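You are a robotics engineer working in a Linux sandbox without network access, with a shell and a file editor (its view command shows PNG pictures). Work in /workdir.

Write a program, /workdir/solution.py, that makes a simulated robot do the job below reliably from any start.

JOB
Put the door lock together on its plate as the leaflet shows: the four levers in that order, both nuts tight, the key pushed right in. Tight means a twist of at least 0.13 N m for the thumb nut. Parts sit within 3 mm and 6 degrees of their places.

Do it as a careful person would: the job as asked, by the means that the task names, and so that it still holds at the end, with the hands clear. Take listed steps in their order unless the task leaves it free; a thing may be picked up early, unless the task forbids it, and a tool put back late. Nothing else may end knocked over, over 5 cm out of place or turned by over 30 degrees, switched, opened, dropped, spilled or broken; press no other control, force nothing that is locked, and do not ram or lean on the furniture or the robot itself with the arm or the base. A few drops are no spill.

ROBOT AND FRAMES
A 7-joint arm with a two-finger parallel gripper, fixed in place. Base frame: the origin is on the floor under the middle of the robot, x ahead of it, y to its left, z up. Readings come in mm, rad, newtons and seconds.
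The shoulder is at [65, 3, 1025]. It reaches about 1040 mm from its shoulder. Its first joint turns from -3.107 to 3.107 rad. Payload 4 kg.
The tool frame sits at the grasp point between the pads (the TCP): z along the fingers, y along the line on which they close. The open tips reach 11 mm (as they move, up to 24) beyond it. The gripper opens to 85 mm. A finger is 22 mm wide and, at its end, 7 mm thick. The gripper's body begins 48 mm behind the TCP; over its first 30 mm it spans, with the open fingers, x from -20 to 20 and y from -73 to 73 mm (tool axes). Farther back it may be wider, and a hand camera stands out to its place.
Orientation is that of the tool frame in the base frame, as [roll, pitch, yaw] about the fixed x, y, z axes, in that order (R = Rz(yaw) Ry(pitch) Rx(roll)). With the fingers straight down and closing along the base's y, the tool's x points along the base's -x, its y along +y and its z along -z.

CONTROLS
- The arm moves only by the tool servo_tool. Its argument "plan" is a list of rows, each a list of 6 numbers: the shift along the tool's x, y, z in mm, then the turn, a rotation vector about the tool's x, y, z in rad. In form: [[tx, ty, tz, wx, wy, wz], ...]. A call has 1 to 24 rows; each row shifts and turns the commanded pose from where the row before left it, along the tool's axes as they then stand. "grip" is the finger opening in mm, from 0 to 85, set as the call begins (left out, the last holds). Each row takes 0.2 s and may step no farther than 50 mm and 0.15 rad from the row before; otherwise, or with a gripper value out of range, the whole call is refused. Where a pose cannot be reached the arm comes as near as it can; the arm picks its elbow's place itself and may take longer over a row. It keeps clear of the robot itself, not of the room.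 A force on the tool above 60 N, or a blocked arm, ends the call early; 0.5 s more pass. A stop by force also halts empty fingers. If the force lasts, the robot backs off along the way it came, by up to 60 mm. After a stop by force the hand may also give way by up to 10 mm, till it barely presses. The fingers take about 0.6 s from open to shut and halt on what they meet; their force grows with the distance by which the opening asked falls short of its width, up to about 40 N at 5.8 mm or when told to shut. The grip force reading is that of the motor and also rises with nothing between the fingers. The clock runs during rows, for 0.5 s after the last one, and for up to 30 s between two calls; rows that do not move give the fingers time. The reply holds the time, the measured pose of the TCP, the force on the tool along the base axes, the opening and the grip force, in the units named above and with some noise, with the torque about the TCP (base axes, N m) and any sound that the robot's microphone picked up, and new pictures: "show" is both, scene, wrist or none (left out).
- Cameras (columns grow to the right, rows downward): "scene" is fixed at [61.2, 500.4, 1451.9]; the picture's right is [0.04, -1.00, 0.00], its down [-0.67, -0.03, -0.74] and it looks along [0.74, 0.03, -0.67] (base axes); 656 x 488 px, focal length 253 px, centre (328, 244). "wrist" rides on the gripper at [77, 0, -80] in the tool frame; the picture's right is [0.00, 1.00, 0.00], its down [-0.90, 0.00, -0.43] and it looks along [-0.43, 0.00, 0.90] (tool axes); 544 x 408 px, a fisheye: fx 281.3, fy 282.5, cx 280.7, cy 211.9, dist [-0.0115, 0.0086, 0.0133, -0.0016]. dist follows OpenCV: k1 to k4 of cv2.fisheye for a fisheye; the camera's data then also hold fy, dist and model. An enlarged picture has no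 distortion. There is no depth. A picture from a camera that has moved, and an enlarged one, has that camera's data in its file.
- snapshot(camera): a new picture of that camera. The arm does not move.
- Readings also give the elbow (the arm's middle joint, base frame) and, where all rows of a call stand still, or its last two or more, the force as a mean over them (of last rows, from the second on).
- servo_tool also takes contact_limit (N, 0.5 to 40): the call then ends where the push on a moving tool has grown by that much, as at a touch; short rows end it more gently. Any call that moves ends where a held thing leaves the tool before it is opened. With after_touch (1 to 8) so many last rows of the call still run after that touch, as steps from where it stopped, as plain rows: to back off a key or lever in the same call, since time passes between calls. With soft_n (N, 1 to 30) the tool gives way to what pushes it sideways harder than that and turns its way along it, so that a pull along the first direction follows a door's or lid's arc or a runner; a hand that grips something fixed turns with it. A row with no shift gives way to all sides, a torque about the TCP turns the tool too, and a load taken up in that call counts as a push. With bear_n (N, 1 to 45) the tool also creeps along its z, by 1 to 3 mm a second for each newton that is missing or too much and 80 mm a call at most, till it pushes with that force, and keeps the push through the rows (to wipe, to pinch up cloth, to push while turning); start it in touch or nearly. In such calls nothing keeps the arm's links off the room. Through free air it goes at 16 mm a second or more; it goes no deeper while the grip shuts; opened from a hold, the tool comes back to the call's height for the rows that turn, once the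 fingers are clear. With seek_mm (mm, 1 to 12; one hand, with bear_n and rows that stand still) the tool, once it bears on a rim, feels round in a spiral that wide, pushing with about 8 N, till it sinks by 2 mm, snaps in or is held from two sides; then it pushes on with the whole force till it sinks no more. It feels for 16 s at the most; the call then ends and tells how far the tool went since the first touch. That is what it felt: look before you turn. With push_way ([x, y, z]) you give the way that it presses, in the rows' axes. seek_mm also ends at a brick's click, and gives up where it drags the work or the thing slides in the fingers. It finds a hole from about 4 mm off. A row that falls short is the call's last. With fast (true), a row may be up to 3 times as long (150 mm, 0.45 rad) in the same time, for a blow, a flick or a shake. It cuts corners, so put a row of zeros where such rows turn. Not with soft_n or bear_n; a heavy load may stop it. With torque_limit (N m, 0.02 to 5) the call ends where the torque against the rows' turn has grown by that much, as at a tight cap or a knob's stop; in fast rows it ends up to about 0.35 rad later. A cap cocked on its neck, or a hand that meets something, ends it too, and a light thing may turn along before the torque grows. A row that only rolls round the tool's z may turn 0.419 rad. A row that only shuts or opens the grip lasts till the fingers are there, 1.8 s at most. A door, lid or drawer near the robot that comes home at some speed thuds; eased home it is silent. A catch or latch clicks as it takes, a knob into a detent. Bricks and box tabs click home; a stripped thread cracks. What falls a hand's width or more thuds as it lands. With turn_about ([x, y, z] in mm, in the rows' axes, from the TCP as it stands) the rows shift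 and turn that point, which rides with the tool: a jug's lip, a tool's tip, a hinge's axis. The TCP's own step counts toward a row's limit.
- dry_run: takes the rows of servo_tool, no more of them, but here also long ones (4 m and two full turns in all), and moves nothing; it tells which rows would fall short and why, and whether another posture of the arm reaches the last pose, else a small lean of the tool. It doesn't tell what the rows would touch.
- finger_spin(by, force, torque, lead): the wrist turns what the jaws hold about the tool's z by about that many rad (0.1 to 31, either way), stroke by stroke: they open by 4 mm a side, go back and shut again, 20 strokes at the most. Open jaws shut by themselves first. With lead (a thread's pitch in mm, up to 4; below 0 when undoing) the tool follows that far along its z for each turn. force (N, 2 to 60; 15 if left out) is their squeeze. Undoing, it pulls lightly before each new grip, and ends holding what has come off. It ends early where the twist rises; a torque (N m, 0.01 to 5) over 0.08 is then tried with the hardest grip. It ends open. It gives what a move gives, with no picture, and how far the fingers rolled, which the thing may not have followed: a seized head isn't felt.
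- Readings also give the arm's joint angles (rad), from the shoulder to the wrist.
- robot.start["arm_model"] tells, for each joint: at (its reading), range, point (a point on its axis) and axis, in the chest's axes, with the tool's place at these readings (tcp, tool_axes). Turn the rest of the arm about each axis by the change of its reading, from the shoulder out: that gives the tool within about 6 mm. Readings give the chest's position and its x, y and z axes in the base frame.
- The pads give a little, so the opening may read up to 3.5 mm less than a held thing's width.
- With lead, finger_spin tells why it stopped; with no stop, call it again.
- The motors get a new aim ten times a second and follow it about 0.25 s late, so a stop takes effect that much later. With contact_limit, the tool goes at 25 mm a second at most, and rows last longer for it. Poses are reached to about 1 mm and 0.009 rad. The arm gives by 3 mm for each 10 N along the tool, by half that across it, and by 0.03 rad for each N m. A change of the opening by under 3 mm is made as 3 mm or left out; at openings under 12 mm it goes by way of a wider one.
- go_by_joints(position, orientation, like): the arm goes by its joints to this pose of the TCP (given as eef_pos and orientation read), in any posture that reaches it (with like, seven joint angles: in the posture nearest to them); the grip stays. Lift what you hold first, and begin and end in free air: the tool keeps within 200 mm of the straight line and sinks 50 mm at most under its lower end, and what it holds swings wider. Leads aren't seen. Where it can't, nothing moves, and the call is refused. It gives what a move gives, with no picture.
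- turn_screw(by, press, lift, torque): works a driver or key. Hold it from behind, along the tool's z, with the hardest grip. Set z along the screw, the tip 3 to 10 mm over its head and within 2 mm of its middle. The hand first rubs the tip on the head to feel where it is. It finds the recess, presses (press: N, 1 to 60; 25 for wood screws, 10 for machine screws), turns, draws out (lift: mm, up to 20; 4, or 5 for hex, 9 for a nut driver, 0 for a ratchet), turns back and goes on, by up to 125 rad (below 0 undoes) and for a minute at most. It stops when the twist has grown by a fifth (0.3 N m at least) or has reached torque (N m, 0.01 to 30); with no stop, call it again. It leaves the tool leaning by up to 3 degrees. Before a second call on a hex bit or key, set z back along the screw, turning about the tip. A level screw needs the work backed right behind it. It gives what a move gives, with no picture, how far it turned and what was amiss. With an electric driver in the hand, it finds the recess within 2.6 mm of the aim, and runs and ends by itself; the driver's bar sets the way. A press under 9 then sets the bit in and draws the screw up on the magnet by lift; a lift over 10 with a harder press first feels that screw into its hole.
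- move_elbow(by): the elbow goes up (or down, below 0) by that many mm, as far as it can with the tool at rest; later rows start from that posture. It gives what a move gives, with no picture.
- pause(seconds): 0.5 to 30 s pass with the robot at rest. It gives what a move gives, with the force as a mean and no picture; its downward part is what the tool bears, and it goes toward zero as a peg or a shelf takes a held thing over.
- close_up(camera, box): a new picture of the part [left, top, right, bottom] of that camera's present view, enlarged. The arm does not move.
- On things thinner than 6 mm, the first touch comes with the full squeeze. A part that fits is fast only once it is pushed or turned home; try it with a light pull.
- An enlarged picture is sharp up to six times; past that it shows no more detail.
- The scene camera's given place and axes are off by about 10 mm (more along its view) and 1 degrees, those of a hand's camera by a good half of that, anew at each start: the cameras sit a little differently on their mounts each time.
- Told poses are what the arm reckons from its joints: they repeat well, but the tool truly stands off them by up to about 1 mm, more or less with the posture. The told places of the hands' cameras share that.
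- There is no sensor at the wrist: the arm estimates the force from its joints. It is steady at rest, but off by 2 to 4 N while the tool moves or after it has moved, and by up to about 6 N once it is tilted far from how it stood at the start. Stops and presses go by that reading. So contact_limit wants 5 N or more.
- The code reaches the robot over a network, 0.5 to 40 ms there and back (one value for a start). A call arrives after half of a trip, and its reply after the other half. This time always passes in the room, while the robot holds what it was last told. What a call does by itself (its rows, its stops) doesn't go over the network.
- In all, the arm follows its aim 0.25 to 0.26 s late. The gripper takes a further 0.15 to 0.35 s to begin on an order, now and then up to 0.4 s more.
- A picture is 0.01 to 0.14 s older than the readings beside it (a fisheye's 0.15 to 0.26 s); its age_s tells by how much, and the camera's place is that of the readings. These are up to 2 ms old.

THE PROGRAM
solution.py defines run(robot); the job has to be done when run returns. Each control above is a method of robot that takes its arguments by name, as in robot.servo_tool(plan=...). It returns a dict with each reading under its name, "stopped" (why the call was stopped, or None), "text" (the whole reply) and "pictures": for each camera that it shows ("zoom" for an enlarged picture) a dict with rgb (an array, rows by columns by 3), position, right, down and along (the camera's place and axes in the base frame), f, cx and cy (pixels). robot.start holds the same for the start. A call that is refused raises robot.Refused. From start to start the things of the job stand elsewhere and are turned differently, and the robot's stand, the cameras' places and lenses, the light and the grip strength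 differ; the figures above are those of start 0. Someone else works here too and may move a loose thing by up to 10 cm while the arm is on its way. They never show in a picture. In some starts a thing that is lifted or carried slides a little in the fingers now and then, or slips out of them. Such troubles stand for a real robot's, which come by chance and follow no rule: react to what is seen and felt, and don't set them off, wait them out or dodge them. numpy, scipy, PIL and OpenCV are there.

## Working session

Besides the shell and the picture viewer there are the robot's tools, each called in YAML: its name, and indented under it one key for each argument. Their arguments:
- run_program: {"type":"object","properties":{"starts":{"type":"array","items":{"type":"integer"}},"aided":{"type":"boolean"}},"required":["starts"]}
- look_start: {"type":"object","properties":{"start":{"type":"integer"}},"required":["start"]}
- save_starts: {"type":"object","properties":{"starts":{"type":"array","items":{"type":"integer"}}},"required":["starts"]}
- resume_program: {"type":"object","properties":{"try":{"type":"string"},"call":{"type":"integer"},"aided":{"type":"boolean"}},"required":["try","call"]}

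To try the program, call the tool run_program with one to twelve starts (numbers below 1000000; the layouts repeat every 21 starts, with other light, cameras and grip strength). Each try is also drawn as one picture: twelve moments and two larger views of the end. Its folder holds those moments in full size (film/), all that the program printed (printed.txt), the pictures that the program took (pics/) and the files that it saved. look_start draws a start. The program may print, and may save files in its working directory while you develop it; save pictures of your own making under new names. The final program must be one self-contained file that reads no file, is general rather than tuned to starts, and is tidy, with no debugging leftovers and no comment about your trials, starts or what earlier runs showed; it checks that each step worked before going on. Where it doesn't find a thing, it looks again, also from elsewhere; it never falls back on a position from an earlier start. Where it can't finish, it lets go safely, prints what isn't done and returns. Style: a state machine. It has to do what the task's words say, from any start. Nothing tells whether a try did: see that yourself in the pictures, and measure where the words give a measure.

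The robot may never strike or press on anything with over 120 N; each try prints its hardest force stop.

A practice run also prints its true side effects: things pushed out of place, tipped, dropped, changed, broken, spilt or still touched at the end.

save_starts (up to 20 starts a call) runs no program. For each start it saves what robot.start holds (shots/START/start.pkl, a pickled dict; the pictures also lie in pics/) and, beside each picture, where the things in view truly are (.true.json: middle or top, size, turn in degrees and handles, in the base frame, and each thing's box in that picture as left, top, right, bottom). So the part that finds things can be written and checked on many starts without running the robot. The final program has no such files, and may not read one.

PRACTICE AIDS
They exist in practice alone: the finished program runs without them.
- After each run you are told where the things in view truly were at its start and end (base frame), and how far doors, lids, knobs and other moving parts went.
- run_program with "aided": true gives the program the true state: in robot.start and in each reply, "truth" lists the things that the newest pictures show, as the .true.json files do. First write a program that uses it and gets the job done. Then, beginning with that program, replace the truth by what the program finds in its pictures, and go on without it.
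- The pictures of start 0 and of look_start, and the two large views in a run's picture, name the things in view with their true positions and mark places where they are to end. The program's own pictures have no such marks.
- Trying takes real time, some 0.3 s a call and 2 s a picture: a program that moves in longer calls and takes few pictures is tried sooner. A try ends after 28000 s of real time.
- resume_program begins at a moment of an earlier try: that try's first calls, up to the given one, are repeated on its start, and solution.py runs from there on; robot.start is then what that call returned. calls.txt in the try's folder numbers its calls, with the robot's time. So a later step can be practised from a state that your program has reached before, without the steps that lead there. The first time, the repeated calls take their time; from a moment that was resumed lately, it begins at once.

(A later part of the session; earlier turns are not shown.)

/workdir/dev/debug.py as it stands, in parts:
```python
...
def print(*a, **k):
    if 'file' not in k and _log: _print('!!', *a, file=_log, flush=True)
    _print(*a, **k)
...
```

View /workdir/dev/t1.png

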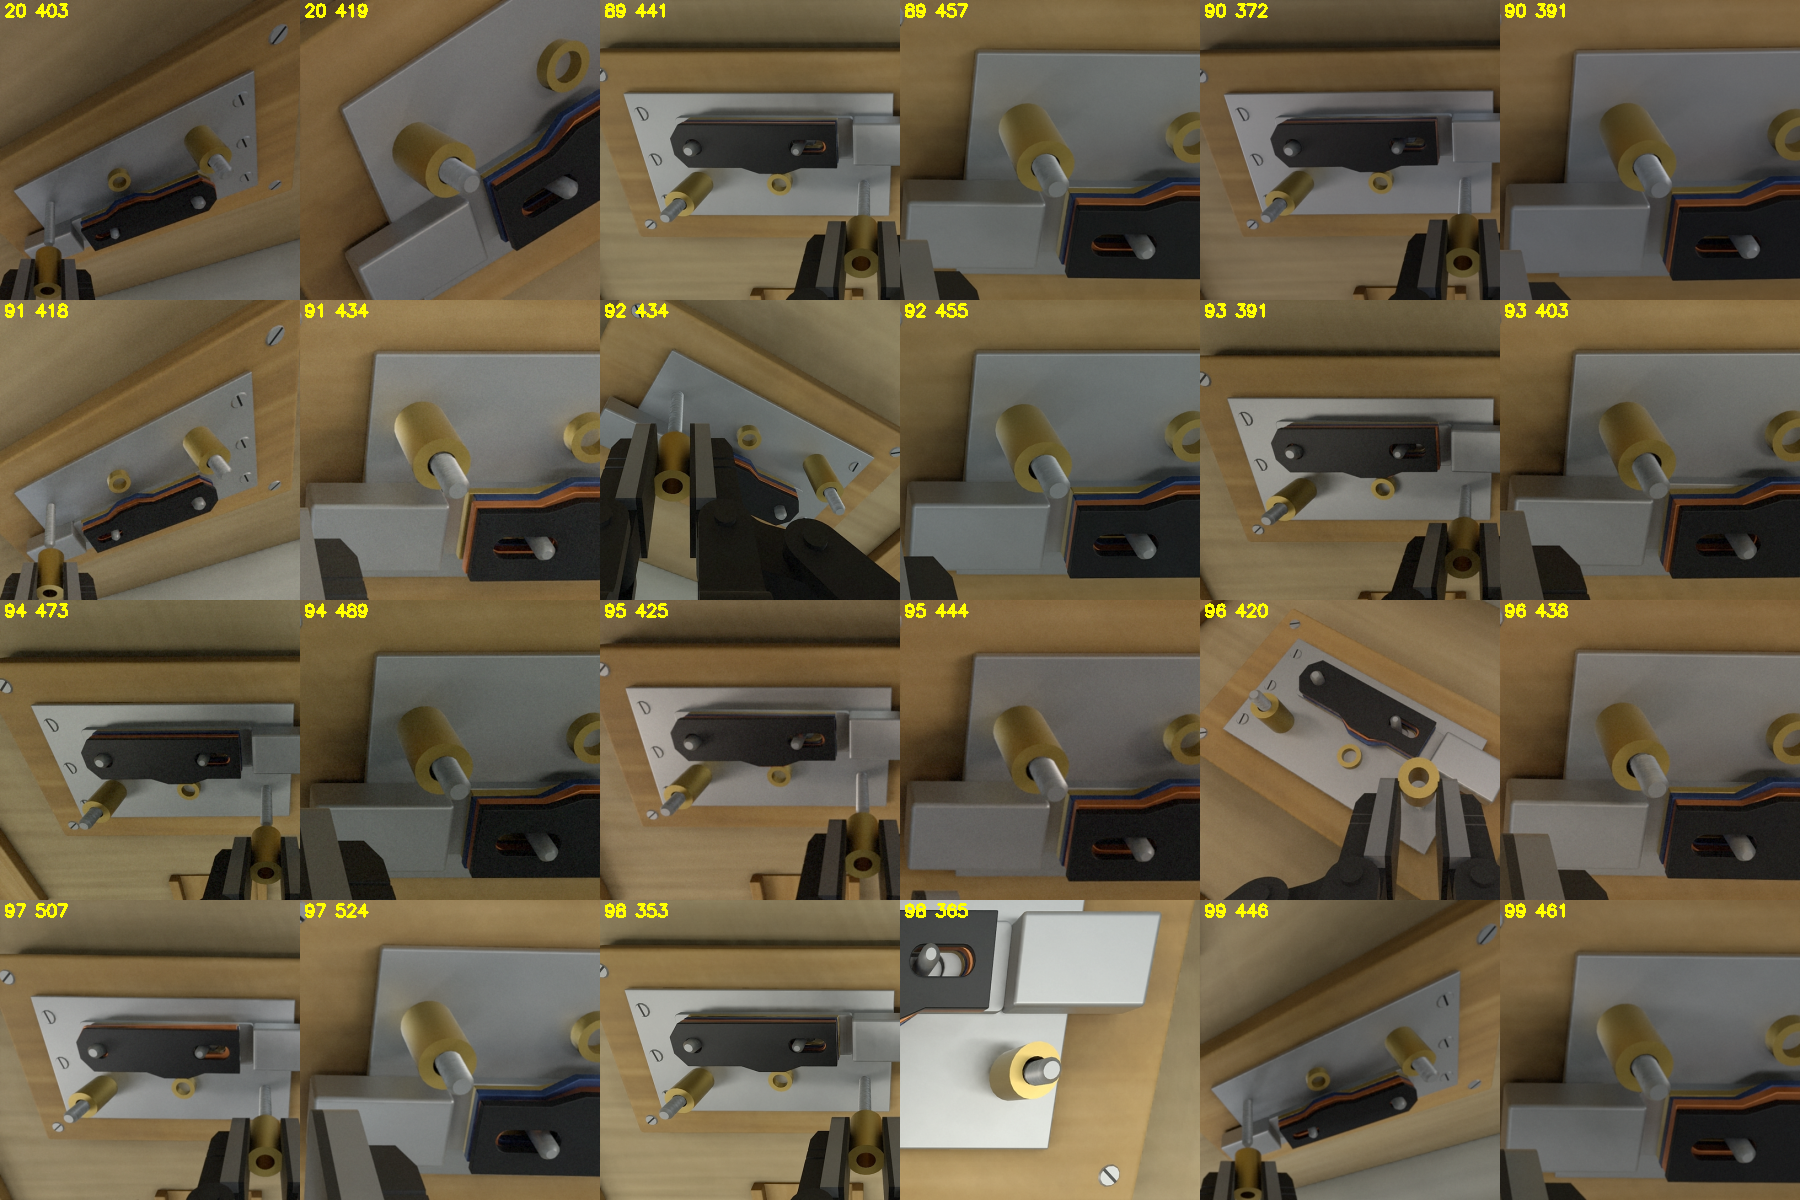

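run_program:
  starts: [100,101,102,103,104,105,106,107,108,109,110,111]
  aided: false

```text
start 100: the program ran to its end; ended at 1536 s after 592 calls; force stops 0; side effects: none; picture: runs/060_start100/film.png
truly, at the start (base frame, mm): lock bolt middle [430.0, 301.0, 754.0], turned -164.0 degrees; brass lever middle [361.0, 534.0, 749.0], turned -43.0 degrees; blued lever middle [289.0, 431.0, 749.0], turned -46.0 degrees; copper lever middle [429.0, 575.0, 749.0], turned -46.0 degrees; black lever middle [338.0, 480.0, 749.0], turned -46.0 degrees; spacer sleeve middle [552.0, 184.0, 751.0], turned -177.0 degrees; spacer sleeve middle [534.0, 515.0, 751.0], turned -102.0 degrees; lock cover middle [640.0, 329.0, 752.0], turned 45.0 degrees; door key middle [628.0, 168.0, 775.0], turned -45.0 degrees; thumb nut middle [497.0, 254.0, 748.0], turned -173.0 degrees; thumb nut middle [463.0, 204.0, 748.0], turned -68.0 degrees; leaflet middle [638.0, 553.0, 995.0], turned -45.0 degrees; green drawer middle [733.0, 108.0, 784.0], turned -45.0 degrees
truly, at the end (base frame, mm): lock bolt middle [520.0, 417.0, 769.0], turned -46.0 degrees; blued lever middle [505.0, 428.0, 771.0], turned -45.0 degrees; copper lever middle [504.0, 430.0, 774.0], turned -45.0 degrees; lock cover middle [502.0, 418.0, 776.0], turned -45.0 degrees; door key middle [490.0, 407.0, 796.0], turned -45.0 degrees; thumb nut middle [461.0, 438.0, 796.0], turned -66.0 degrees; thumb nut middle [523.0, 376.0, 796.0], turned 13.0 degrees
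The lock is assembled.

start 101: the program ran to its end; ended at 1704 s after 689 calls; force stops 0; side effects: none; picture: runs/060_start101/film.png
truly, at the start (base frame, mm): lock bolt middle [337.0, 319.0, 753.0], turned 155.0 degrees; brass lever middle [354.0, 522.0, 749.0], turned -42.0 degrees; blued lever middle [240.0, 403.0, 747.0], turned -37.0 degrees; copper lever middle [380.0, 571.0, 749.0], turned -45.0 degrees; black lever middle [309.0, 473.0, 749.0], turned -44.0 degrees; spacer sleeve middle [319.0, 259.0, 751.0], turned -146.0 degrees; spacer sleeve middle [534.0, 274.0, 751.0], turned -137.0 degrees; lock cover middle [680.0, 264.0, 752.0], turned -55.0 degrees; door key middle [592.0, 133.0, 775.0], turned -45.0 degrees; thumb nut middle [398.0, 185.0, 748.0], turned -92.0 degrees; thumb nut middle [465.0, 177.0, 748.0], turned -48.0 degrees; green drawer middle [698.0, 73.0, 784.0], turned -45.0 degrees; teal drawer middle [776.0, 151.0, 784.0], turned -45.0 degrees; leaflet middle [602.0, 517.0, 995.0], turned -45.0 degrees; blue drawer middle [797.0, -26.0, 784.0], turned -45.0 degrees
truly, at the end (base frame, mm): lock bolt middle [484.0, 382.0, 769.0], turned -46.0 degrees; blued lever middle [469.0, 394.0, 771.0], turned -44.0 degrees; lock cover middle [467.0, 382.0, 776.0], turned -45.0 degrees; door key middle [457.0, 372.0, 796.0], turned -45.0 degrees; thumb nut middle [426.0, 403.0, 796.0], turned 13.0 degrees; thumb nut middle [488.0, 341.0, 796.0], turned 55.0 degrees; leaflet middle [602.0, 517.0, 995.0], turned -45.0 degrees
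insert: the right nut does not go in
check: the key does not sit right
check: the key does not sit right
The lock is assembled.

start 102: the program ran to its end; ended at 1342 s after 533 calls; force stops 0; side effects: none; picture: runs/060_start102/film.png
truly, at the start (base frame, mm): lock bolt middle [215.0, 377.0, 746.0], turned 114.0 degrees; brass lever middle [342.0, 512.0, 749.0], turned -45.0 degrees; blued lever middle [256.0, 426.0, 749.0], turned -45.0 degrees; copper lever middle [405.0, 570.0, 748.0], turned -50.0 degrees; black lever middle [298.0, 465.0, 749.0], turned -51.0 degrees; spacer sleeve middle [496.0, 249.0, 751.0], turned -99.0 degrees; spacer sleeve middle [500.0, 177.0, 751.0], turned 96.0 degrees; lock cover middle [688.0, 216.0, 752.0], turned 52.0 degrees; door key middle [592.0, 133.0, 775.0], turned -45.0 degrees; thumb nut middle [437.0, 206.0, 748.0], turned 23.0 degrees; thumb nut middle [504.0, 108.0, 748.0], turned 124.0 degrees; green drawer middle [698.0, 73.0, 784.0], turned -45.0 degrees; teal drawer middle [776.0, 151.0, 784.0], turned -45.0 degrees; blue drawer middle [797.0, -26.0, 784.0], turned -45.0 degrees
truly, at the end (base frame, mm): lock bolt middle [485.0, 381.0, 769.0], turned -45.0 degrees; blued lever middle [469.0, 393.0, 771.0], turned -45.0 degrees; lock cover middle [467.0, 382.0, 776.0], turned -45.0 degrees; door key middle [456.0, 372.0, 796.0], turned -45.0 degrees; thumb nut middle [426.0, 403.0, 796.0], turned 133.0 degrees; thumb nut middle [488.0, 341.0, 796.0], turned -125.0 degrees; leaflet middle [599.0, 519.0, 995.0], turned -45.0 degrees
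The lock is assembled.

start 103: the program ran to its end; ended at 1232 s after 491 calls; force stops 0; side effects: none; picture: runs/060_start103/film.png
truly, at the start (base frame, mm): lock bolt middle [234.0, 488.0, 746.0], turned -66.0 degrees; brass lever middle [359.0, 648.0, 749.0], turned -44.0 degrees; blued lever middle [266.0, 575.0, 749.0], turned -48.0 degrees; copper lever middle [439.0, 681.0, 747.0], turned -51.0 degrees; black lever middle [305.0, 616.0, 749.0], turned -47.0 degrees; spacer sleeve middle [545.0, 437.0, 751.0], turned -8.0 degrees; spacer sleeve middle [382.0, 437.0, 753.0], turned -83.0 degrees; lock cover middle [608.0, 373.0, 752.0], turned 162.0 degrees; door key middle [592.0, 274.0, 775.0], turned -45.0 degrees; thumb nut middle [465.0, 410.0, 748.0], turned 169.0 degrees; thumb nut middle [321.0, 393.0, 748.0], turned -119.0 degrees; green drawer middle [698.0, 214.0, 784.0], turned -45.0 degrees; blue drawer middle [797.0, 115.0, 784.0], turned -45.0 degrees; teal drawer middle [776.0, 292.0, 784.0], turned -45.0 degrees
truly, at the end (base frame, mm): lock bolt middle [484.0, 523.0, 769.0], turned -45.0 degrees; blued lever middle [470.0, 535.0, 771.0], turned -45.0 degrees; lock cover middle [467.0, 523.0, 776.0], turned -45.0 degrees; door key middle [457.0, 513.0, 796.0], turned -45.0 degrees; thumb nut middle [426.0, 544.0, 796.0], turned -45.0 degrees; thumb nut middle [488.0, 482.0, 796.0], turned -15.0 degrees
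The lock is assembled.

start 104: the program ran to its end; ended at 1392 s after 557 calls; force stops 0; side effects: none; picture: runs/060_start104/film.png
truly, at the start (base frame, mm): lock bolt middle [339.0, 402.0, 746.0], turned 53.0 degrees; brass lever middle [388.0, 552.0, 749.0], turned -49.0 degrees; blued lever middle [291.0, 462.0, 749.0], turned -45.0 degrees; copper lever middle [423.0, 617.0, 749.0], turned -44.0 degrees; black lever middle [350.0, 522.0, 749.0], turned -54.0 degrees; spacer sleeve middle [513.0, 288.0, 751.0], turned 131.0 degrees; spacer sleeve middle [656.0, 390.0, 751.0], turned -110.0 degrees; lock cover middle [720.0, 310.0, 752.0], turned -47.0 degrees; door key middle [628.0, 168.0, 775.0], turned -45.0 degrees; thumb nut middle [410.0, 239.0, 748.0], turned -105.0 degrees; thumb nut middle [483.0, 258.0, 748.0], turned 165.0 degrees; knurled nut middle [78.0, 552.0, 749.0], turned 135.0 degrees; knurled nut middle [117.0, 590.0, 749.0], turned 135.0 degrees; brass cap middle [159.0, 633.0, 746.0], turned 135.0 degrees; knurled nut middle [35.0, 594.0, 749.0], turned 135.0 degrees; knurled nut middle [74.0, 633.0, 749.0], turned 135.0 degrees
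truly, at the end (base frame, mm): lock bolt middle [521.0, 416.0, 769.0], turned -45.0 degrees; blued lever middle [505.0, 429.0, 771.0], turned -44.0 degrees; lock cover middle [503.0, 418.0, 776.0], turned -45.0 degrees; door key middle [492.0, 408.0, 796.0], turned -45.0 degrees; thumb nut middle [523.0, 376.0, 796.0], turned -3.0 degrees; thumb nut middle [461.0, 438.0, 796.0], turned -79.0 degrees
The lock is assembled.

start 105: the program ran to its end; ended at 1373 s after 525 calls; force stops 0; side effects: none; picture: runs/060_start105/film.png
truly, at the start (base frame, mm): lock bolt middle [299.0, 403.0, 746.0], turned 16.0 degrees; brass lever middle [377.0, 548.0, 749.0], turned -45.0 degrees; blued lever middle [276.0, 453.0, 749.0], turned -50.0 degrees; copper lever middle [448.0, 591.0, 749.0], turned -49.0 degrees; black lever middle [343.0, 510.0, 749.0], turned -41.0 degrees; spacer sleeve middle [338.0, 341.0, 751.0], turned 68.0 degrees; spacer sleeve middle [434.0, 316.0, 753.0], turned -1.0 degrees; lock cover middle [678.0, 290.0, 752.0], turned -131.0 degrees; door key middle [628.0, 168.0, 775.0], turned -45.0 degrees; thumb nut middle [431.0, 243.0, 748.0], turned 147.0 degrees; thumb nut middle [544.0, 201.0, 748.0], turned 33.0 degrees; leaflet middle [638.0, 553.0, 995.0], turned -45.0 degrees
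truly, at the end (base frame, mm): lock bolt middle [521.0, 417.0, 769.0], turned -45.0 degrees; blued lever middle [505.0, 429.0, 771.0], turned -45.0 degrees; lock cover middle [502.0, 417.0, 776.0], turned -45.0 degrees; door key middle [492.0, 408.0, 796.0], turned -45.0 degrees; thumb nut middle [461.0, 438.0, 796.0], turned -108.0 degrees; thumb nut middle [523.0, 376.0, 796.0], turned 143.0 degrees
The lock is assembled.

start 106: the program ran to its end; ended at 1212 s after 474 calls; force stops 0; side effects: none; picture: runs/060_start106/film.png
truly, at the start (base frame, mm): lock bolt middle [284.0, 483.0, 746.0], turned 137.0 degrees; brass lever middle [363.0, 607.0, 749.0], turned -39.0 degrees; blued lever middle [291.0, 532.0, 749.0], turned -45.0 degrees; copper lever middle [461.0, 636.0, 747.0], turned -70.0 degrees; black lever middle [328.0, 571.0, 749.0], turned -37.0 degrees; spacer sleeve middle [643.0, 138.0, 751.0], turned -48.0 degrees; spacer sleeve middle [526.0, 331.0, 751.0], turned -134.0 degrees; lock cover middle [648.0, 353.0, 752.0], turned -19.0 degrees; door key middle [628.0, 239.0, 775.0], turned -45.0 degrees; thumb nut middle [482.0, 348.0, 748.0], turned -18.0 degrees; thumb nut middle [578.0, 278.0, 748.0], turned -97.0 degrees; green drawer middle [733.0, 179.0, 784.0], turned -45.0 degrees
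truly, at the end (base frame, mm): lock bolt middle [521.0, 487.0, 769.0], turned -45.0 degrees; blued lever middle [504.0, 500.0, 771.0], turned -45.0 degrees; lock cover middle [502.0, 489.0, 776.0], turned -45.0 degrees; door key middle [492.0, 478.0, 796.0], turned -45.0 degrees; thumb nut middle [461.0, 509.0, 796.0], turned 89.0 degrees; thumb nut middle [523.0, 447.0, 796.0], turned 11.0 degrees
The lock is assembled.

start 107: the program ran to its end; ended at 1652 s after 647 calls; force stops 0; side effects: none; picture: runs/060_start107/film.png
truly, at the start (base frame, mm): lock bolt middle [315.0, 501.0, 757.0], turned 4.0 degrees; brass lever middle [306.0, 661.0, 749.0], turned -44.0 degrees; blued lever middle [210.0, 575.0, 747.0], turned -53.0 degrees; copper lever middle [363.0, 737.0, 749.0], turned -51.0 degrees; black lever middle [256.0, 634.0, 749.0], turned -49.0 degrees; spacer sleeve middle [639.0, 379.0, 751.0], turned 168.0 degrees; spacer sleeve middle [451.0, 640.0, 751.0], turned 18.0 degrees; lock cover middle [578.0, 471.0, 752.0], turned 8.0 degrees; door key middle [557.0, 309.0, 775.0], turned -45.0 degrees; thumb nut middle [476.0, 388.0, 748.0], turned -4.0 degrees; thumb nut middle [370.0, 355.0, 748.0], turned -132.0 degrees; green drawer middle [663.0, 250.0, 784.0], turned -45.0 degrees; blue drawer middle [762.0, 151.0, 784.0], turned -45.0 degrees
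truly, at the end (base frame, mm): lock bolt middle [450.0, 558.0, 769.0], turned -45.0 degrees; blued lever middle [434.0, 570.0, 771.0], turned -45.0 degrees; lock cover middle [431.0, 559.0, 776.0], turned -44.0 degrees; door key middle [421.0, 549.0, 796.0], turned -44.0 degrees; thumb nut middle [390.0, 580.0, 796.0], turned 107.0 degrees; thumb nut middle [453.0, 518.0, 796.0], turned -21.0 degrees
the sleeve seems to have moved
locate: the sleeve is no longer in its place
locate: the sleeve is not to be seen
check: the key does not sit right
The lock is assembled.

start 108: the program ran to its end; ended at 1457 s after 557 calls; force stops 0; side effects: none; picture: runs/060_start108/film.png
truly, at the start (base frame, mm): lock bolt middle [501.0, 491.0, 746.0], turned -137.0 degrees; brass lever middle [441.0, 543.0, 749.0], turned -48.0 degrees; blued lever middle [384.0, 432.0, 748.0], turned -42.0 degrees; copper lever middle [478.0, 575.0, 749.0], turned -45.0 degrees; black lever middle [405.0, 505.0, 749.0], turned -45.0 degrees; spacer sleeve middle [665.0, 467.0, 751.0], turned 91.0 degrees; spacer sleeve middle [583.0, 538.0, 751.0], turned -170.0 degrees; lock cover middle [732.0, 315.0, 752.0], turned 14.0 degrees; door key middle [698.0, 168.0, 775.0], turned -45.0 degrees; thumb nut middle [544.0, 253.0, 748.0], turned 59.0 degrees; thumb nut middle [608.0, 266.0, 748.0], turned -93.0 degrees
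truly, at the end (base frame, mm): lock bolt middle [592.0, 416.0, 769.0], turned -45.0 degrees; blued lever middle [575.0, 429.0, 771.0], turned -45.0 degrees; lock cover middle [573.0, 417.0, 776.0], turned -46.0 degrees; door key middle [562.0, 407.0, 796.0], turned -44.0 degrees; thumb nut middle [532.0, 438.0, 796.0], turned 165.0 degrees; thumb nut middle [594.0, 376.0, 796.0], turned 14.0 degrees
insert: the key does not go in
The lock is assembled.

start 109: the program ran to its end; ended at 2033 s after 833 calls; force stops 0; side effects: none; picture: runs/060_start109/film.png
truly, at the start (base frame, mm): lock bolt middle [465.0, 287.0, 746.0], turned -108.0 degrees; brass lever middle [386.0, 560.0, 749.0], turned -49.0 degrees; blued lever middle [331.0, 439.0, 747.0], turned -51.0 degrees; black lever middle [365.0, 485.0, 748.0], turned -38.0 degrees; spacer sleeve middle [365.0, 290.0, 751.0], turned 30.0 degrees; spacer sleeve middle [543.0, 507.0, 751.0], turned -108.0 degrees; lock cover middle [649.0, 319.0, 752.0], turned 46.0 degrees; door key middle [628.0, 168.0, 775.0], turned -45.0 degrees; thumb nut middle [529.0, 173.0, 748.0], turned 141.0 degrees; thumb nut middle [529.0, 108.0, 748.0], turned -108.0 degrees; knurled nut middle [78.0, 552.0, 749.0], turned 135.0 degrees; knurled nut middle [35.0, 594.0, 749.0], turned 135.0 degrees; knurled nut middle [117.0, 590.0, 749.0], turned 135.0 degrees; knurled nut middle [74.0, 633.0, 749.0], turned 135.0 degrees; brass cap middle [159.0, 633.0, 746.0], turned 135.0 degrees
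truly, at the end (base frame, mm): lock bolt middle [521.0, 417.0, 769.0], turned -45.0 degrees; blued lever middle [505.0, 430.0, 771.0], turned -45.0 degrees; lock cover middle [502.0, 417.0, 776.0], turned -46.0 degrees; door key middle [492.0, 408.0, 796.0], turned -46.0 degrees; thumb nut middle [461.0, 438.0, 796.0], turned 169.0 degrees; thumb nut middle [523.0, 376.0, 796.0], turned 3.0 degrees
align: stopped in row 5: the held thing left the tool; the commanded pose is now the measured one
align: stopped in row 7: the held thing left the tool; the commanded pose is now the measured one
the nut seems to have moved
align: the nut cannot be made out in the fingers
align: the nut cannot be made out in the fingers
The lock is assembled.

start 110: the program ran to its end; ended at 1740 s after 702 calls; force stops 0; side effects: none; picture: runs/060_start110/film.png
truly, at the start (base frame, mm): lock bolt middle [562.0, -307.0, 746.0], turned -54.0 degrees; brass lever middle [548.0, -377.0, 749.0], turned -135.0 degrees; blued lever middle [401.0, -306.0, 746.0], turned -139.0 degrees; copper lever middle [592.0, -428.0, 749.0], turned -141.0 degrees; black lever middle [480.0, -335.0, 749.0], turned -132.0 degrees; spacer sleeve middle [288.0, -472.0, 751.0], turned -35.0 degrees; spacer sleeve middle [538.0, -527.0, 751.0], turned -158.0 degrees; lock cover middle [291.0, -674.0, 752.0], turned 120.0 degrees; door key middle [168.0, -628.0, 775.0], turned -135.0 degrees; thumb nut middle [237.0, -460.0, 748.0], turned 53.0 degrees; thumb nut middle [269.0, -509.0, 748.0], turned -169.0 degrees; green drawer middle [108.0, -733.0, 784.0], turned -135.0 degrees
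truly, at the end (base frame, mm): lock bolt middle [417.0, -521.0, 769.0], turned -135.0 degrees; blued lever middle [428.0, -505.0, 771.0], turned -135.0 degrees; lock cover middle [417.0, -502.0, 776.0], turned -136.0 degrees; door key middle [407.0, -491.0, 796.0], turned -135.0 degrees; thumb nut middle [376.0, -523.0, 796.0], turned 164.0 degrees; thumb nut middle [438.0, -461.0, 796.0], turned -60.0 degrees
align: stopped in row 7: the held thing left the tool; the commanded pose is now the measured one
The lock is assembled.

start 111: the program ran to its end; ended at 1627 s after 580 calls; force stops 0; side effects: none; picture: runs/060_start111/film.png
truly, at the start (base frame, mm): lock bolt middle [275.0, 429.0, 753.0], turned -29.0 degrees; brass lever middle [224.0, 628.0, 749.0], turned -44.0 degrees; blued lever middle [133.0, 481.0, 743.0], turned -76.0 degrees; copper lever middle [295.0, 688.0, 747.0], turned -45.0 degrees; black lever middle [197.0, 579.0, 749.0], turned -42.0 degrees; spacer sleeve middle [374.0, 381.0, 751.0], turned 136.0 degrees; spacer sleeve middle [324.0, 597.0, 751.0], turned 66.0 degrees; lock cover middle [506.0, 442.0, 752.0], turned -61.0 degrees; door key middle [486.0, 239.0, 775.0], turned -45.0 degrees; thumb nut middle [365.0, 338.0, 748.0], turned 9.0 degrees; thumb nut middle [390.0, 281.0, 748.0], turned 46.0 degrees; knurled nut middle [-64.0, 622.0, 749.0], turned 135.0 degrees; knurled nut middle [-25.0, 661.0, 749.0], turned 135.0 degrees; knurled nut middle [-106.0, 665.0, 749.0], turned 135.0 degrees; brass cap middle [18.0, 704.0, 746.0], turned 135.0 degrees; knurled nut middle [-67.0, 704.0, 749.0], turned 135.0 degrees
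truly, at the end (base frame, mm): lock bolt middle [379.0, 487.0, 769.0], turned -45.0 degrees; blued lever middle [363.0, 499.0, 771.0], turned -45.0 degrees; lock cover middle [360.0, 487.0, 776.0], turned -45.0 degrees; door key middle [350.0, 478.0, 796.0], turned -45.0 degrees; thumb nut middle [320.0, 509.0, 796.0], turned 123.0 degrees; thumb nut middle [382.0, 447.0, 796.0], turned 159.0 degrees; leaflet middle [503.0, 616.0, 995.0], turned -45.0 degrees; green drawer middle [592.0, 179.0, 784.0], turned -45.0 degrees
The lock is assembled.
```

```bash
cd /workdir && python3 dev/stack.py 060 && python3 - <<'E'
import glob
for d in sorted(glob.glob('runs/059_*')+glob.glob('runs/060_*')):
    n=[int(l.split()[0]) for l in open(d+'/calls.txt') if 'finger_spin' in l]
    g=[]
    for k in n:
        if g and k-g[-1][-1]==1: g[-1].append(k)
        else: g.append([k])
    print(d[5:], [len(x) for x in g], end=' | ')
E
echo; cmp solution.py runs/060_start111/solution.py && cmp solution.py runs/059_start20/solution.py && echo same; grep -h -A1 "^spin 2 " runs/058_start76/log.txt | cut -c1-200; grep -h "stopped: finger_spin" runs/058_*/log.txt | sed 's/[0-9.]\+ rad/N rad/g' | cut -c1-160 | sort | uniq -c | sort -rn | head
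```

```text
059_start20 [3, 1, 3, 1] | 059_start89 [3, 1, 3, 1] | 059_start90 [3, 2, 3, 1] | 059_start91 [3, 1, 3, 2] | 059_start92 [3, 1, 3, 1] | 059_start93 [3, 3, 3, 3] | 059_start94 [3, 2, 3, 2] | 059_start95 [3, 1, 3, 1] | 059_start96 [3, 2, 3, 2] | 059_start97 [3, 2, 3, 1] | 059_start98 [3, 1, 3, 1] | 059_start99 [3, 1, 3, 1] | 060_start100 [3, 1, 3, 1] | 060_start101 [3, 1, 3, 2] | 060_start102 [3, 1, 3, 1] | 060_start103 [3, 1, 3, 2] | 060_start104 [3, 1, 3, 2] | 060_start105 [3, 2, 3, 1] | 060_start106 [3, 1, 3, 1] | 060_start107 [3, 1, 3, 2] | 060_start108 [3, 2, 3, 1] | 060_start109 [3, 2, 3, 1] | 060_start110 [3, 2, 3, 1] | 060_start111 [3, 4, 3, 5] | 
same
spin 2 0.2 [424.8, 402.8, 815.6] -1.8 2.01 2
  stopped: finger_spin the twist at the wrist rose to the torque asked for
spin 2 0.2 [425.4, 403.7, 815.7] -2.13 0.19 2
== RELEASE left nut t=1045 call 465 cpu 31
--
spin 2 0.2 [487.6, 340.1, 815.7] -0.22 0.04 2
== RELEASE right nut t=1338 call 520 cpu 33
     48   stopped: finger_spin the twist at the wrist rose to the torque asked for
```

View /workdir/dev/t1.png

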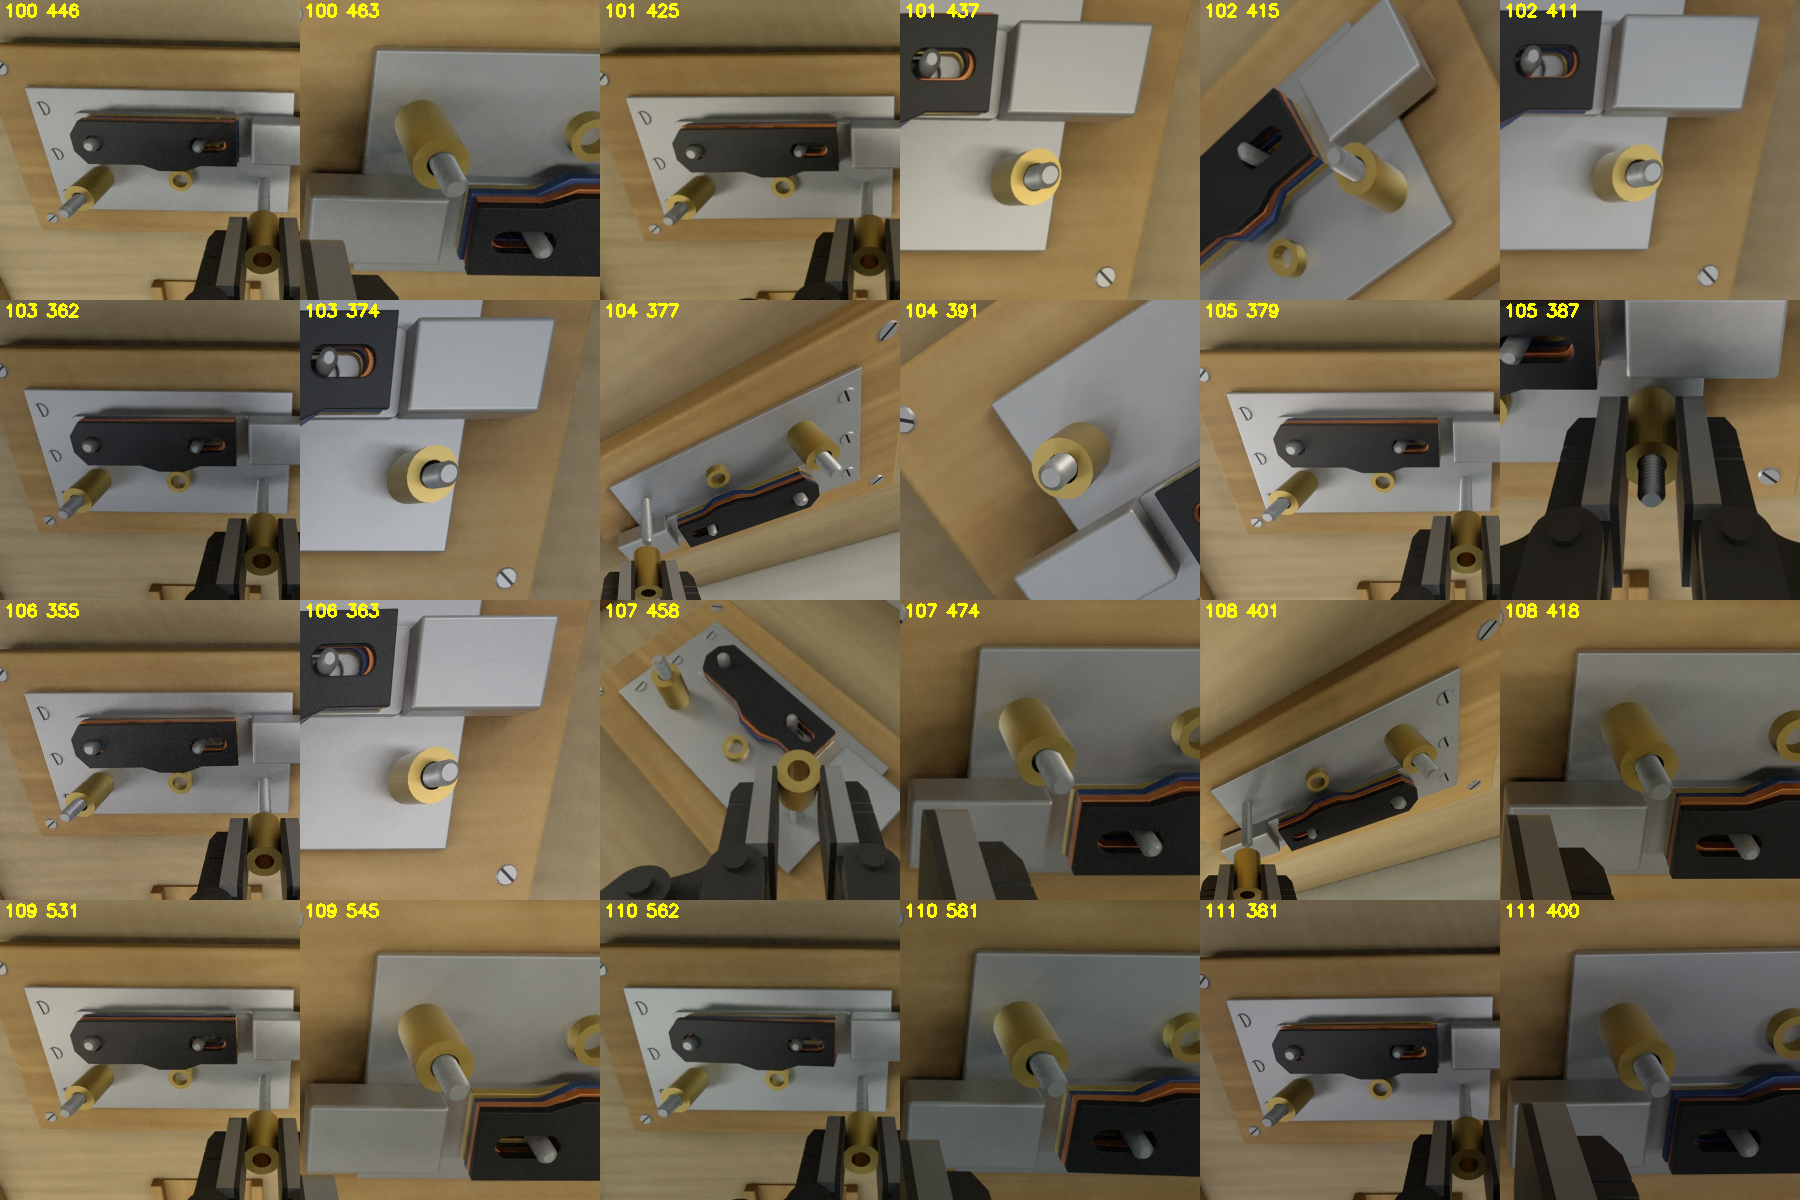

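```bash
cd /workdir && grep -n finger_spin runs/060_start111/calls.txt | cut -d: -f2 | tr '\n' ';' && cat > solution.py <<'E'
import numpy as np
def run(robot):
    def nuts(r):
        return [round(t['yaw'], 1) for t in r.get('truth', []) if 'thumb' in t['name'] and np.linalg.norm(np.array(t['centre'][:2]) - r['eef_pos'][:2]) < 15]
    r = robot.servo_tool(plan=[[0]*6]*4, show='wrist'); print('open', r['torque'], nuts(r))
    r = robot.servo_tool(plan=[[0]*6]*8, grip=0, show='wrist'); print('shut', r['torque'], r['grip_force'], nuts(r))
    for i in range(16):
        r = robot.servo_tool(plan=[[0,0,0,0,0,0.012]] + [[0]*6]*4, show='wrist')
        print(i, round(np.degrees(r['orientation'][2]), 1), r['torque'][2], nuts(r))
E
```

```text
453 924.2 s finger_spin;454 994.3 s finger_spin;455 1042.0 s finger_spin;458 1063.2 s finger_spin;459 1080.7 s finger_spin;460 1105.5 s finger_spin;461 1117.8 s finger_spin;510 1271.7 s finger_spin;511 1342.1 s finger_spin;512 1392.8 s finger_spin;518 1411.8 s finger_spin;519 1428.3 s finger_spin;520 1461.7 s finger_spin;521 1478.8 s finger_spin;522 1499.2 s finger_spin;
```

resume_program:
  try: "runs/060_start111"
  call: 522
  aided: true

```text
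start 111: the program ran to its end; ended at 1528 s after 18 calls; force stops 0; side effects: lock nut1 is still touched; picture: runs/061_start111/film.png
truly, at the start (base frame, mm): lock bolt middle [275.0, 429.0, 753.0], turned -29.0 degrees; brass lever middle [224.0, 628.0, 749.0], turned -44.0 degrees; blued lever middle [133.0, 481.0, 743.0], turned -76.0 degrees; copper lever middle [295.0, 688.0, 747.0], turned -45.0 degrees; black lever middle [197.0, 579.0, 749.0], turned -42.0 degrees; spacer sleeve middle [374.0, 381.0, 751.0], turned 136.0 degrees; spacer sleeve middle [324.0, 597.0, 751.0], turned 66.0 degrees; lock cover middle [506.0, 442.0, 752.0], turned -61.0 degrees; door key middle [486.0, 239.0, 775.0], turned -45.0 degrees; thumb nut middle [365.0, 338.0, 748.0], turned 9.0 degrees; thumb nut middle [390.0, 281.0, 748.0], turned 46.0 degrees; knurled nut middle [-64.0, 622.0, 749.0], turned 135.0 degrees; knurled nut middle [-25.0, 661.0, 749.0], turned 135.0 degrees; knurled nut middle [-106.0, 665.0, 749.0], turned 135.0 degrees; brass cap middle [18.0, 704.0, 746.0], turned 135.0 degrees; knurled nut middle [-67.0, 704.0, 749.0], turned 135.0 degrees
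truly, at the end (base frame, mm): lock bolt middle [379.0, 487.0, 769.0], turned -45.0 degrees; lock cover middle [360.0, 487.0, 776.0], turned -45.0 degrees; thumb nut middle [320.0, 509.0, 796.0], turned 123.0 degrees; thumb nut middle [382.0, 447.0, 796.0], turned 158.0 degrees; leaflet middle [503.0, 616.0, 995.0], turned -45.0 degrees; green drawer middle [592.0, 179.0, 784.0], turned -45.0 degrees; teal drawer middle [670.0, 257.0, 784.0], turned -45.0 degrees
open [0.03, -0.27, -0.09] [159.0]
shut [0.02, -0.18, -0.05] 21.0 [159.0]
0 -93.8 0.0 [158.0]
1 -94.7 -0.04 [158.0]
2 -95.2 -0.03 [158.0]
3 -95.8 0.06 [158.0]
4 -96.9 0.17 [158.0]
5 -97.3 0.08 [158.0]
6 -98.1 0.08 [158.0]
7 -98.7 0.11 [158.0]
8 -99.5 0.08 [158.0]
9 -100.0 0.09 [158.0]
10 -100.9 0.05 [158.0]
11 -101.4 0.08 [158.0]
12 -102.3 0.04 [158.0]
13 -102.7 0.12 [158.0]
14 -103.5 0.17 [158.0]
15 -104.1 0.17 [158.0]
```

```bash
cd /workdir && grep -h "^gripped 1[5-9]\.[0-9]* " runs/05[568]_*/log.txt | awk '$2>16 && $2<19 {print int($3)}' | sort -n | uniq -c | tr '\n' ';'; cat > solution.py <<'E'
import numpy as np
def run(robot):
    def nuts():
        r = robot.servo_tool(plan=[[0]*6], show='wrist')
        return [round(t['yaw'], 1) for t in r.get('truth', []) if 'thumb' in t['name'] and np.linalg.norm(np.array(t['centre'][:2]) - r['eef_pos'][:2]) < 15]
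    def mean(row, n, **k):
        t = [robot.servo_tool(plan=[row], **k)['torque'][2] for _ in range(n)]
        return round(np.mean(t), 3), round(np.std(t) / n ** .5, 3)
    print('open', mean([0]*6, 50), nuts())
    robot.servo_tool(plan=[[0]*6]*8, grip=0)
    print('shut', mean([0]*6, 30), nuts())
    mean([0,0,0,0,0,0.015], 8)
    print('turning on', mean([0,0,0,0,0,0.015], 50), nuts())
    robot.servo_tool(plan=[[0]*6]*8, grip=30)
    print('open, turning', mean([0,0,0,0,0,0.015], 40), nuts())
E
```

```text
      1 19;      2 20;      3 21;      4 24;      2 25;      2 26;      1 28;      1 29;      5 30;      3 31;      1 32;      1 33;      5 34;      2 35;     10 36;      5 37;      5 38;      8 39;      5 40;      2 41;      1 42;      2 43;      1 44;
```

resume_program:
  try: "runs/060_start111"
  call: 522
  aided: true

```text
start 111: the program ran to its end; ended at 1638 s after 184 calls; force stops 0; side effects: none; picture: runs/062_start111/film.png
truly, at the start (base frame, mm): lock bolt middle [275.0, 429.0, 753.0], turned -29.0 degrees; brass lever middle [224.0, 628.0, 749.0], turned -44.0 degrees; blued lever middle [133.0, 481.0, 743.0], turned -76.0 degrees; copper lever middle [295.0, 688.0, 747.0], turned -45.0 degrees; black lever middle [197.0, 579.0, 749.0], turned -42.0 degrees; spacer sleeve middle [374.0, 381.0, 751.0], turned 136.0 degrees; spacer sleeve middle [324.0, 597.0, 751.0], turned 66.0 degrees; lock cover middle [506.0, 442.0, 752.0], turned -61.0 degrees; door key middle [486.0, 239.0, 775.0], turned -45.0 degrees; thumb nut middle [365.0, 338.0, 748.0], turned 9.0 degrees; thumb nut middle [390.0, 281.0, 748.0], turned 46.0 degrees; knurled nut middle [-64.0, 622.0, 749.0], turned 135.0 degrees; knurled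 nut middle [-25.0, 661.0, 749.0], turned 135.0 degrees; knurled nut middle [-106.0, 665.0, 749.0], turned 135.0 degrees; brass cap middle [18.0, 704.0, 746.0], turned 135.0 degrees; knurled nut middle [-67.0, 704.0, 749.0], turned 135.0 degrees
truly, at the end (base frame, mm): lock bolt middle [379.0, 487.0, 769.0], turned -45.0 degrees; blued lever middle [363.0, 499.0, 771.0], turned -45.0 degrees; lock cover middle [360.0, 487.0, 776.0], turned -45.0 degrees; door key middle [486.0, 239.0, 775.0], turned -45.0 degrees; thumb nut middle [320.0, 509.0, 796.0], turned 123.0 degrees; thumb nut middle [382.0, 447.0, 796.0], turned 157.0 degrees; leaflet middle [503.0, 616.0, 995.0], turned -45.0 degrees; green drawer middle [592.0, 179.0, 784.0], turned -45.0 degrees; teal drawer middle [670.0, 257.0, 784.0], turned -45.0 degrees
open (np.float64(-0.073), np.float64(0.001)) [159.0]
shut (np.float64(-0.018), np.float64(0.003)) [158.0]
turning on (np.float64(0.012), np.float64(0.012)) [157.0]
open, turning (np.float64(-0.026), np.float64(0.01)) [157.0]
```

```bash
cd /workdir && cmp final_v1.py runs/060_start111/solution.py && grep -n finger_spin runs/059_start90/calls.txt | cut -d: -f2 | tr '\n' ';' && cat > solution.py <<'E'
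import numpy as np
def run(robot):
    def nuts():
        r = robot.servo_tool(plan=[[0]*6], show='wrist')
        return [(t['yaw'], t['centre'][2]) for t in r.get('truth', []) if 'thumb' in t['name'] and np.linalg.norm(np.array(t['centre'][:2]) - r['eef_pos'][:2]) < 15]
    print('begin', nuts())
    for i in range(40):
        r = robot.finger_spin(by=1.5, force=15, torque=0.04, lead=1.0)
        if r['stopped']:
            break
    print(i, r['fingers rolled'], r['stopped'], nuts())
    for torque in (0.06, 0.08, 0.1, 0.12, 0.13, 0.15, 0.17, 0.2, 0.2, 0.25, 0.3):
        r = robot.finger_spin(by=0.6, force=30, torque=torque, lead=1.0)
        print(torque, r['fingers rolled'], (r['stopped'] or '')[-30:], nuts())
E
```

```text
440 896.1 s finger_spin;441 966.5 s finger_spin;442 1005.8 s finger_spin;446 1023.5 s finger_spin;447 1035.7 s finger_spin;493 1186.0 s finger_spin;494 1256.7 s finger_spin;495 1302.9 s finger_spin;501 1327.0 s finger_spin;
```

resume_program:
  try: "runs/059_start90"
  call: 494
  aided: true

```text
start 90: the program ran to its end; ended at 1500 s after 28 calls; force stops 0; side effects: none; picture: runs/063_start90/film.png
truly, at the start (base frame, mm): lock bolt middle [275.0, 429.0, 753.0], turned -29.0 degrees; brass lever middle [224.0, 628.0, 749.0], turned -44.0 degrees; blued lever middle [133.0, 481.0, 743.0], turned -76.0 degrees; copper lever middle [295.0, 688.0, 747.0], turned -45.0 degrees; black lever middle [197.0, 579.0, 749.0], turned -42.0 degrees; spacer sleeve middle [374.0, 381.0, 751.0], turned 136.0 degrees; spacer sleeve middle [324.0, 597.0, 751.0], turned 66.0 degrees; lock cover middle [506.0, 442.0, 752.0], turned -61.0 degrees; door key middle [486.0, 239.0, 775.0], turned -45.0 degrees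; thumb nut middle [365.0, 338.0, 748.0], turned 9.0 degrees; thumb nut middle [390.0, 281.0, 748.0], turned 46.0 degrees; knurled nut middle [-64.0, 622.0, 749.0], turned 135.0 degrees; knurled nut middle [-25.0, 661.0, 749.0], turned 135.0 degrees; brass cap middle [18.0, 704.0, 746.0], turned 135.0 degrees; knurled nut middle [-106.0, 665.0, 749.0], turned 135.0 degrees; knurled nut middle [-67.0, 704.0, 749.0], turned 135.0 degrees
truly, at the end (base frame, mm): lock bolt middle [380.0, 487.0, 769.0], turned -45.0 degrees; lock cover middle [360.0, 488.0, 776.0], turned -46.0 degrees; door key middle [486.0, 239.0, 775.0], turned -45.0 degrees; thumb nut middle [320.0, 509.0, 796.0], turned 116.0 degrees; thumb nut middle [382.0, 447.0, 796.0], turned 153.0 degrees; leaflet middle [503.0, 616.0, 995.0], turned -45.0 degrees; green drawer middle [592.0, 179.0, 784.0], turned -45.0 degrees; teal drawer middle [670.0, 257.0, 784.0], turned -45.0 degrees
begin [(144.0, 797.0)]
3 0.873 the twist at the wrist rose to the torque asked for [(166.0, 796.0)]
0.06 0.017 t rose to the torque asked for [(163.0, 796.0)]
0.08 0.017 t rose to the torque asked for [(161.0, 796.0)]
0.1 0.017 t rose to the torque asked for [(161.0, 796.0)]
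0.12 0.017 t rose to the torque asked for [(158.0, 796.0)]
0.13 0.017 t rose to the torque asked for [(156.0, 796.0)]
0.15 0.017 t rose to the torque asked for [(156.0, 796.0)]
0.17 0.017 t rose to the torque asked for [(154.0, 796.0)]
0.2 0.593  [(154.0, 796.0)]
0.2 0.175 t rose to the torque asked for [(156.0, 796.0)]
0.25 0.593  [(154.0, 796.0)]
0.3 0.593  [(153.0, 796.0)]
```

```bash
cd /workdir && for d in runs/05[568]_start*; do echo "$(grep -h '^gripped 1[678]\.' $d/log.txt | awk '{printf "%d ", $3}') | $(grep -h '^spin 2 ' $d/log.txt | awk '{printf "%s ", $3}')"; done | sort -n | cut -c1-90; cat > solution.py <<'E'
import numpy as np
def run(robot):
    def nuts():
        r = robot.servo_tool(plan=[[0]*6], show='wrist')
        return [(t['yaw'], t['centre'][2]) for t in r.get('truth', []) if 'thumb' in t['name'] and np.linalg.norm(np.array(t['centre'][:2]) - r['eef_pos'][:2]) < 15]
    print('begin', nuts())
    for i in range(40):
        r = robot.finger_spin(by=1.5, force=15, torque=0.04, lead=1.0)
        if r['stopped']:
            break
    print(i, r['fingers rolled'], r['stopped'], nuts(), r['eef_pos'])
    for torque in (0.06, 0.08, 0.1, 0.12, 0.13, 0.14, 0.15, 0.16, 0.17, 0.2, 0.2):
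        r = robot.finger_spin(by=0.6, force=30, torque=torque, lead=1.0)
        print(torque, r['fingers rolled'], (r['stopped'] or '')[-30:], nuts(), r['eef_pos'][2])
    for step, n in ((0.02, 24), (0.02, 24), (0.005, 96), (0.005, 96)):
        r = robot.servo_tool(plan=[[0]*6]*8, grip=0); f = r['grip_force']
        for k in range(n // 24): r = robot.servo_tool(plan=[[0,0,0,0,0,step]] * 24)
        robot.servo_tool(plan=[[0]*6]*6, grip=28)
        robot.servo_tool(plan=[[0,0,0,0,0,-0.12]] * 4)
        print('wring', step, f, r['grip_force'], nuts())
E
```

```text
20 19  | 0.2 0.2 0.18 0.2 0.2 0.18 
21 20  | 0.2 0.2 0.18 0.16 0.2 0.2 0.18 
21 21  | 0.2 0.2 0.18 0.16 0.15 0.2 0.2 0.18 0.16 0.15 
24 24  | 0.2 0.2 0.18 0.16 0.2 0.2 0.18 0.16 0.15 
24 24  | 0.2 0.2 0.18 0.2 0.2 0.18 
25 25  | 0.2 0.2 0.18 0.2 0.2 
26 26  | 0.2 0.2 0.2 0.2 
28 29  | 0.2 0.2 0.2 
30 30  | 0.2 0.2 
30 30  | 0.2 0.2 0.2 
31 30  | 0.2 0.2 0.2 
31 31  | 0.2 0.2 
33 32  | 0.2 0.2 
34 34  | 0.2 0.2 
34 34  | 0.2 0.2 0.2 
34 35  | 0.2 0.2 0.2 
35 36  | 0.2 0.2 
36 36  | 0.2 0.2 
36 36  | 0.2 0.2 0.2 
36 36  | 0.2 0.2 0.2 
36 37  | 0.2 0.2 0.2 
37 36  | 0.2 0.2 
37 36  | 0.2 0.2 0.2 
37 37  | 0.2 0.2 0.2 
38 38  | 0.2 0.2 0.2 
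38 39  | 0.2 0.2 
38 39 39  | 0.2 0.2 0.2 
39 38  | 0.2 0.2 
39 39  | 0.2 0.2 
39 39  | 0.2 0.2 0.2 
40 40  | 0.2 0.2 
40 40  | 0.2 0.2 
40 41  | 0.2 0.2 0.2 
42 41  | 0.2 0.2 
43 43  | 0.2 0.2 
44  | 
```

resume_program:
  try: "runs/060_start111"
  call: 511
  aided: true

```text
start 111: the program ran to its end; ended at 1672 s after 54 calls; force stops 0; side effects: none; picture: runs/064_start111/film.png
truly, at the start (base frame, mm): lock bolt middle [275.0, 429.0, 753.0], turned -29.0 degrees; brass lever middle [224.0, 628.0, 749.0], turned -44.0 degrees; blued lever middle [133.0, 481.0, 743.0], turned -76.0 degrees; copper lever middle [295.0, 688.0, 747.0], turned -45.0 degrees; black lever middle [197.0, 579.0, 749.0], turned -42.0 degrees; spacer sleeve middle [374.0, 381.0, 751.0], turned 136.0 degrees; spacer sleeve middle [324.0, 597.0, 751.0], turned 66.0 degrees; lock cover middle [506.0, 442.0, 752.0], turned -61.0 degrees; door key middle [486.0, 239.0, 775.0], turned -45.0 degrees; thumb nut middle [365.0, 338.0, 748.0], turned 9.0 degrees; thumb nut middle [390.0, 281.0, 748.0], turned 46.0 degrees; knurled nut middle [-64.0, 622.0, 749.0], turned 135.0 degrees; knurled nut middle [-25.0, 661.0, 749.0], turned 135.0 degrees; knurled nut middle [-106.0, 665.0, 749.0], turned 135.0 degrees; brass cap middle [18.0, 704.0, 746.0], turned 135.0 degrees; knurled nut middle [-67.0, 704.0, 749.0], turned 135.0 degrees
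truly, at the end (base frame, mm): lock bolt middle [379.0, 487.0, 769.0], turned -45.0 degrees; lock cover middle [361.0, 488.0, 776.0], turned -44.0 degrees; thumb nut middle [320.0, 509.0, 796.0], turned 120.0 degrees; thumb nut middle [382.0, 447.0, 796.0], turned 157.0 degrees; leaflet middle [503.0, 616.0, 995.0], turned -45.0 degrees; green drawer middle [592.0, 179.0, 784.0], turned -45.0 degrees; teal drawer middle [670.0, 257.0, 784.0], turned -45.0 degrees
begin [(143.0, 797.0)]
3 1.292 the twist at the wrist rose to the torque asked for [(-69.0, 796.0)] [382.2, 447.2, 814.6]
0.06 0.593  [(-102.0, 796.0)] 815.1
0.08 0.593  [(-137.0, 796.0)] 815.7
0.1 0.593  [(-172.0, 796.0)] 815.7
0.12 0.332 t rose to the torque asked for [(162.0, 796.0)] 816.2
0.13 0.035 t rose to the torque asked for [(161.0, 796.0)] 816.1
0.14 0.593  [(160.0, 796.0)] 816.2
0.15 0.593  [(160.0, 796.0)] 816.1
0.16 0.593  [(160.0, 796.0)] 816.3
0.17 0.593  [(160.0, 796.0)] 815.9
0.2 0.593  [(160.0, 796.0)] 816.2
0.2 0.593  [(160.0, 796.0)] 816.6
wring 0.02 21.2 20.8 [(159.0, 796.0)]
wring 0.02 20.7 20.9 [(159.0, 796.0)]
wring 0.005 21.2 20.9 [(158.0, 796.0)]
wring 0.005 20.7 21.0 [(157.0, 796.0)]
```

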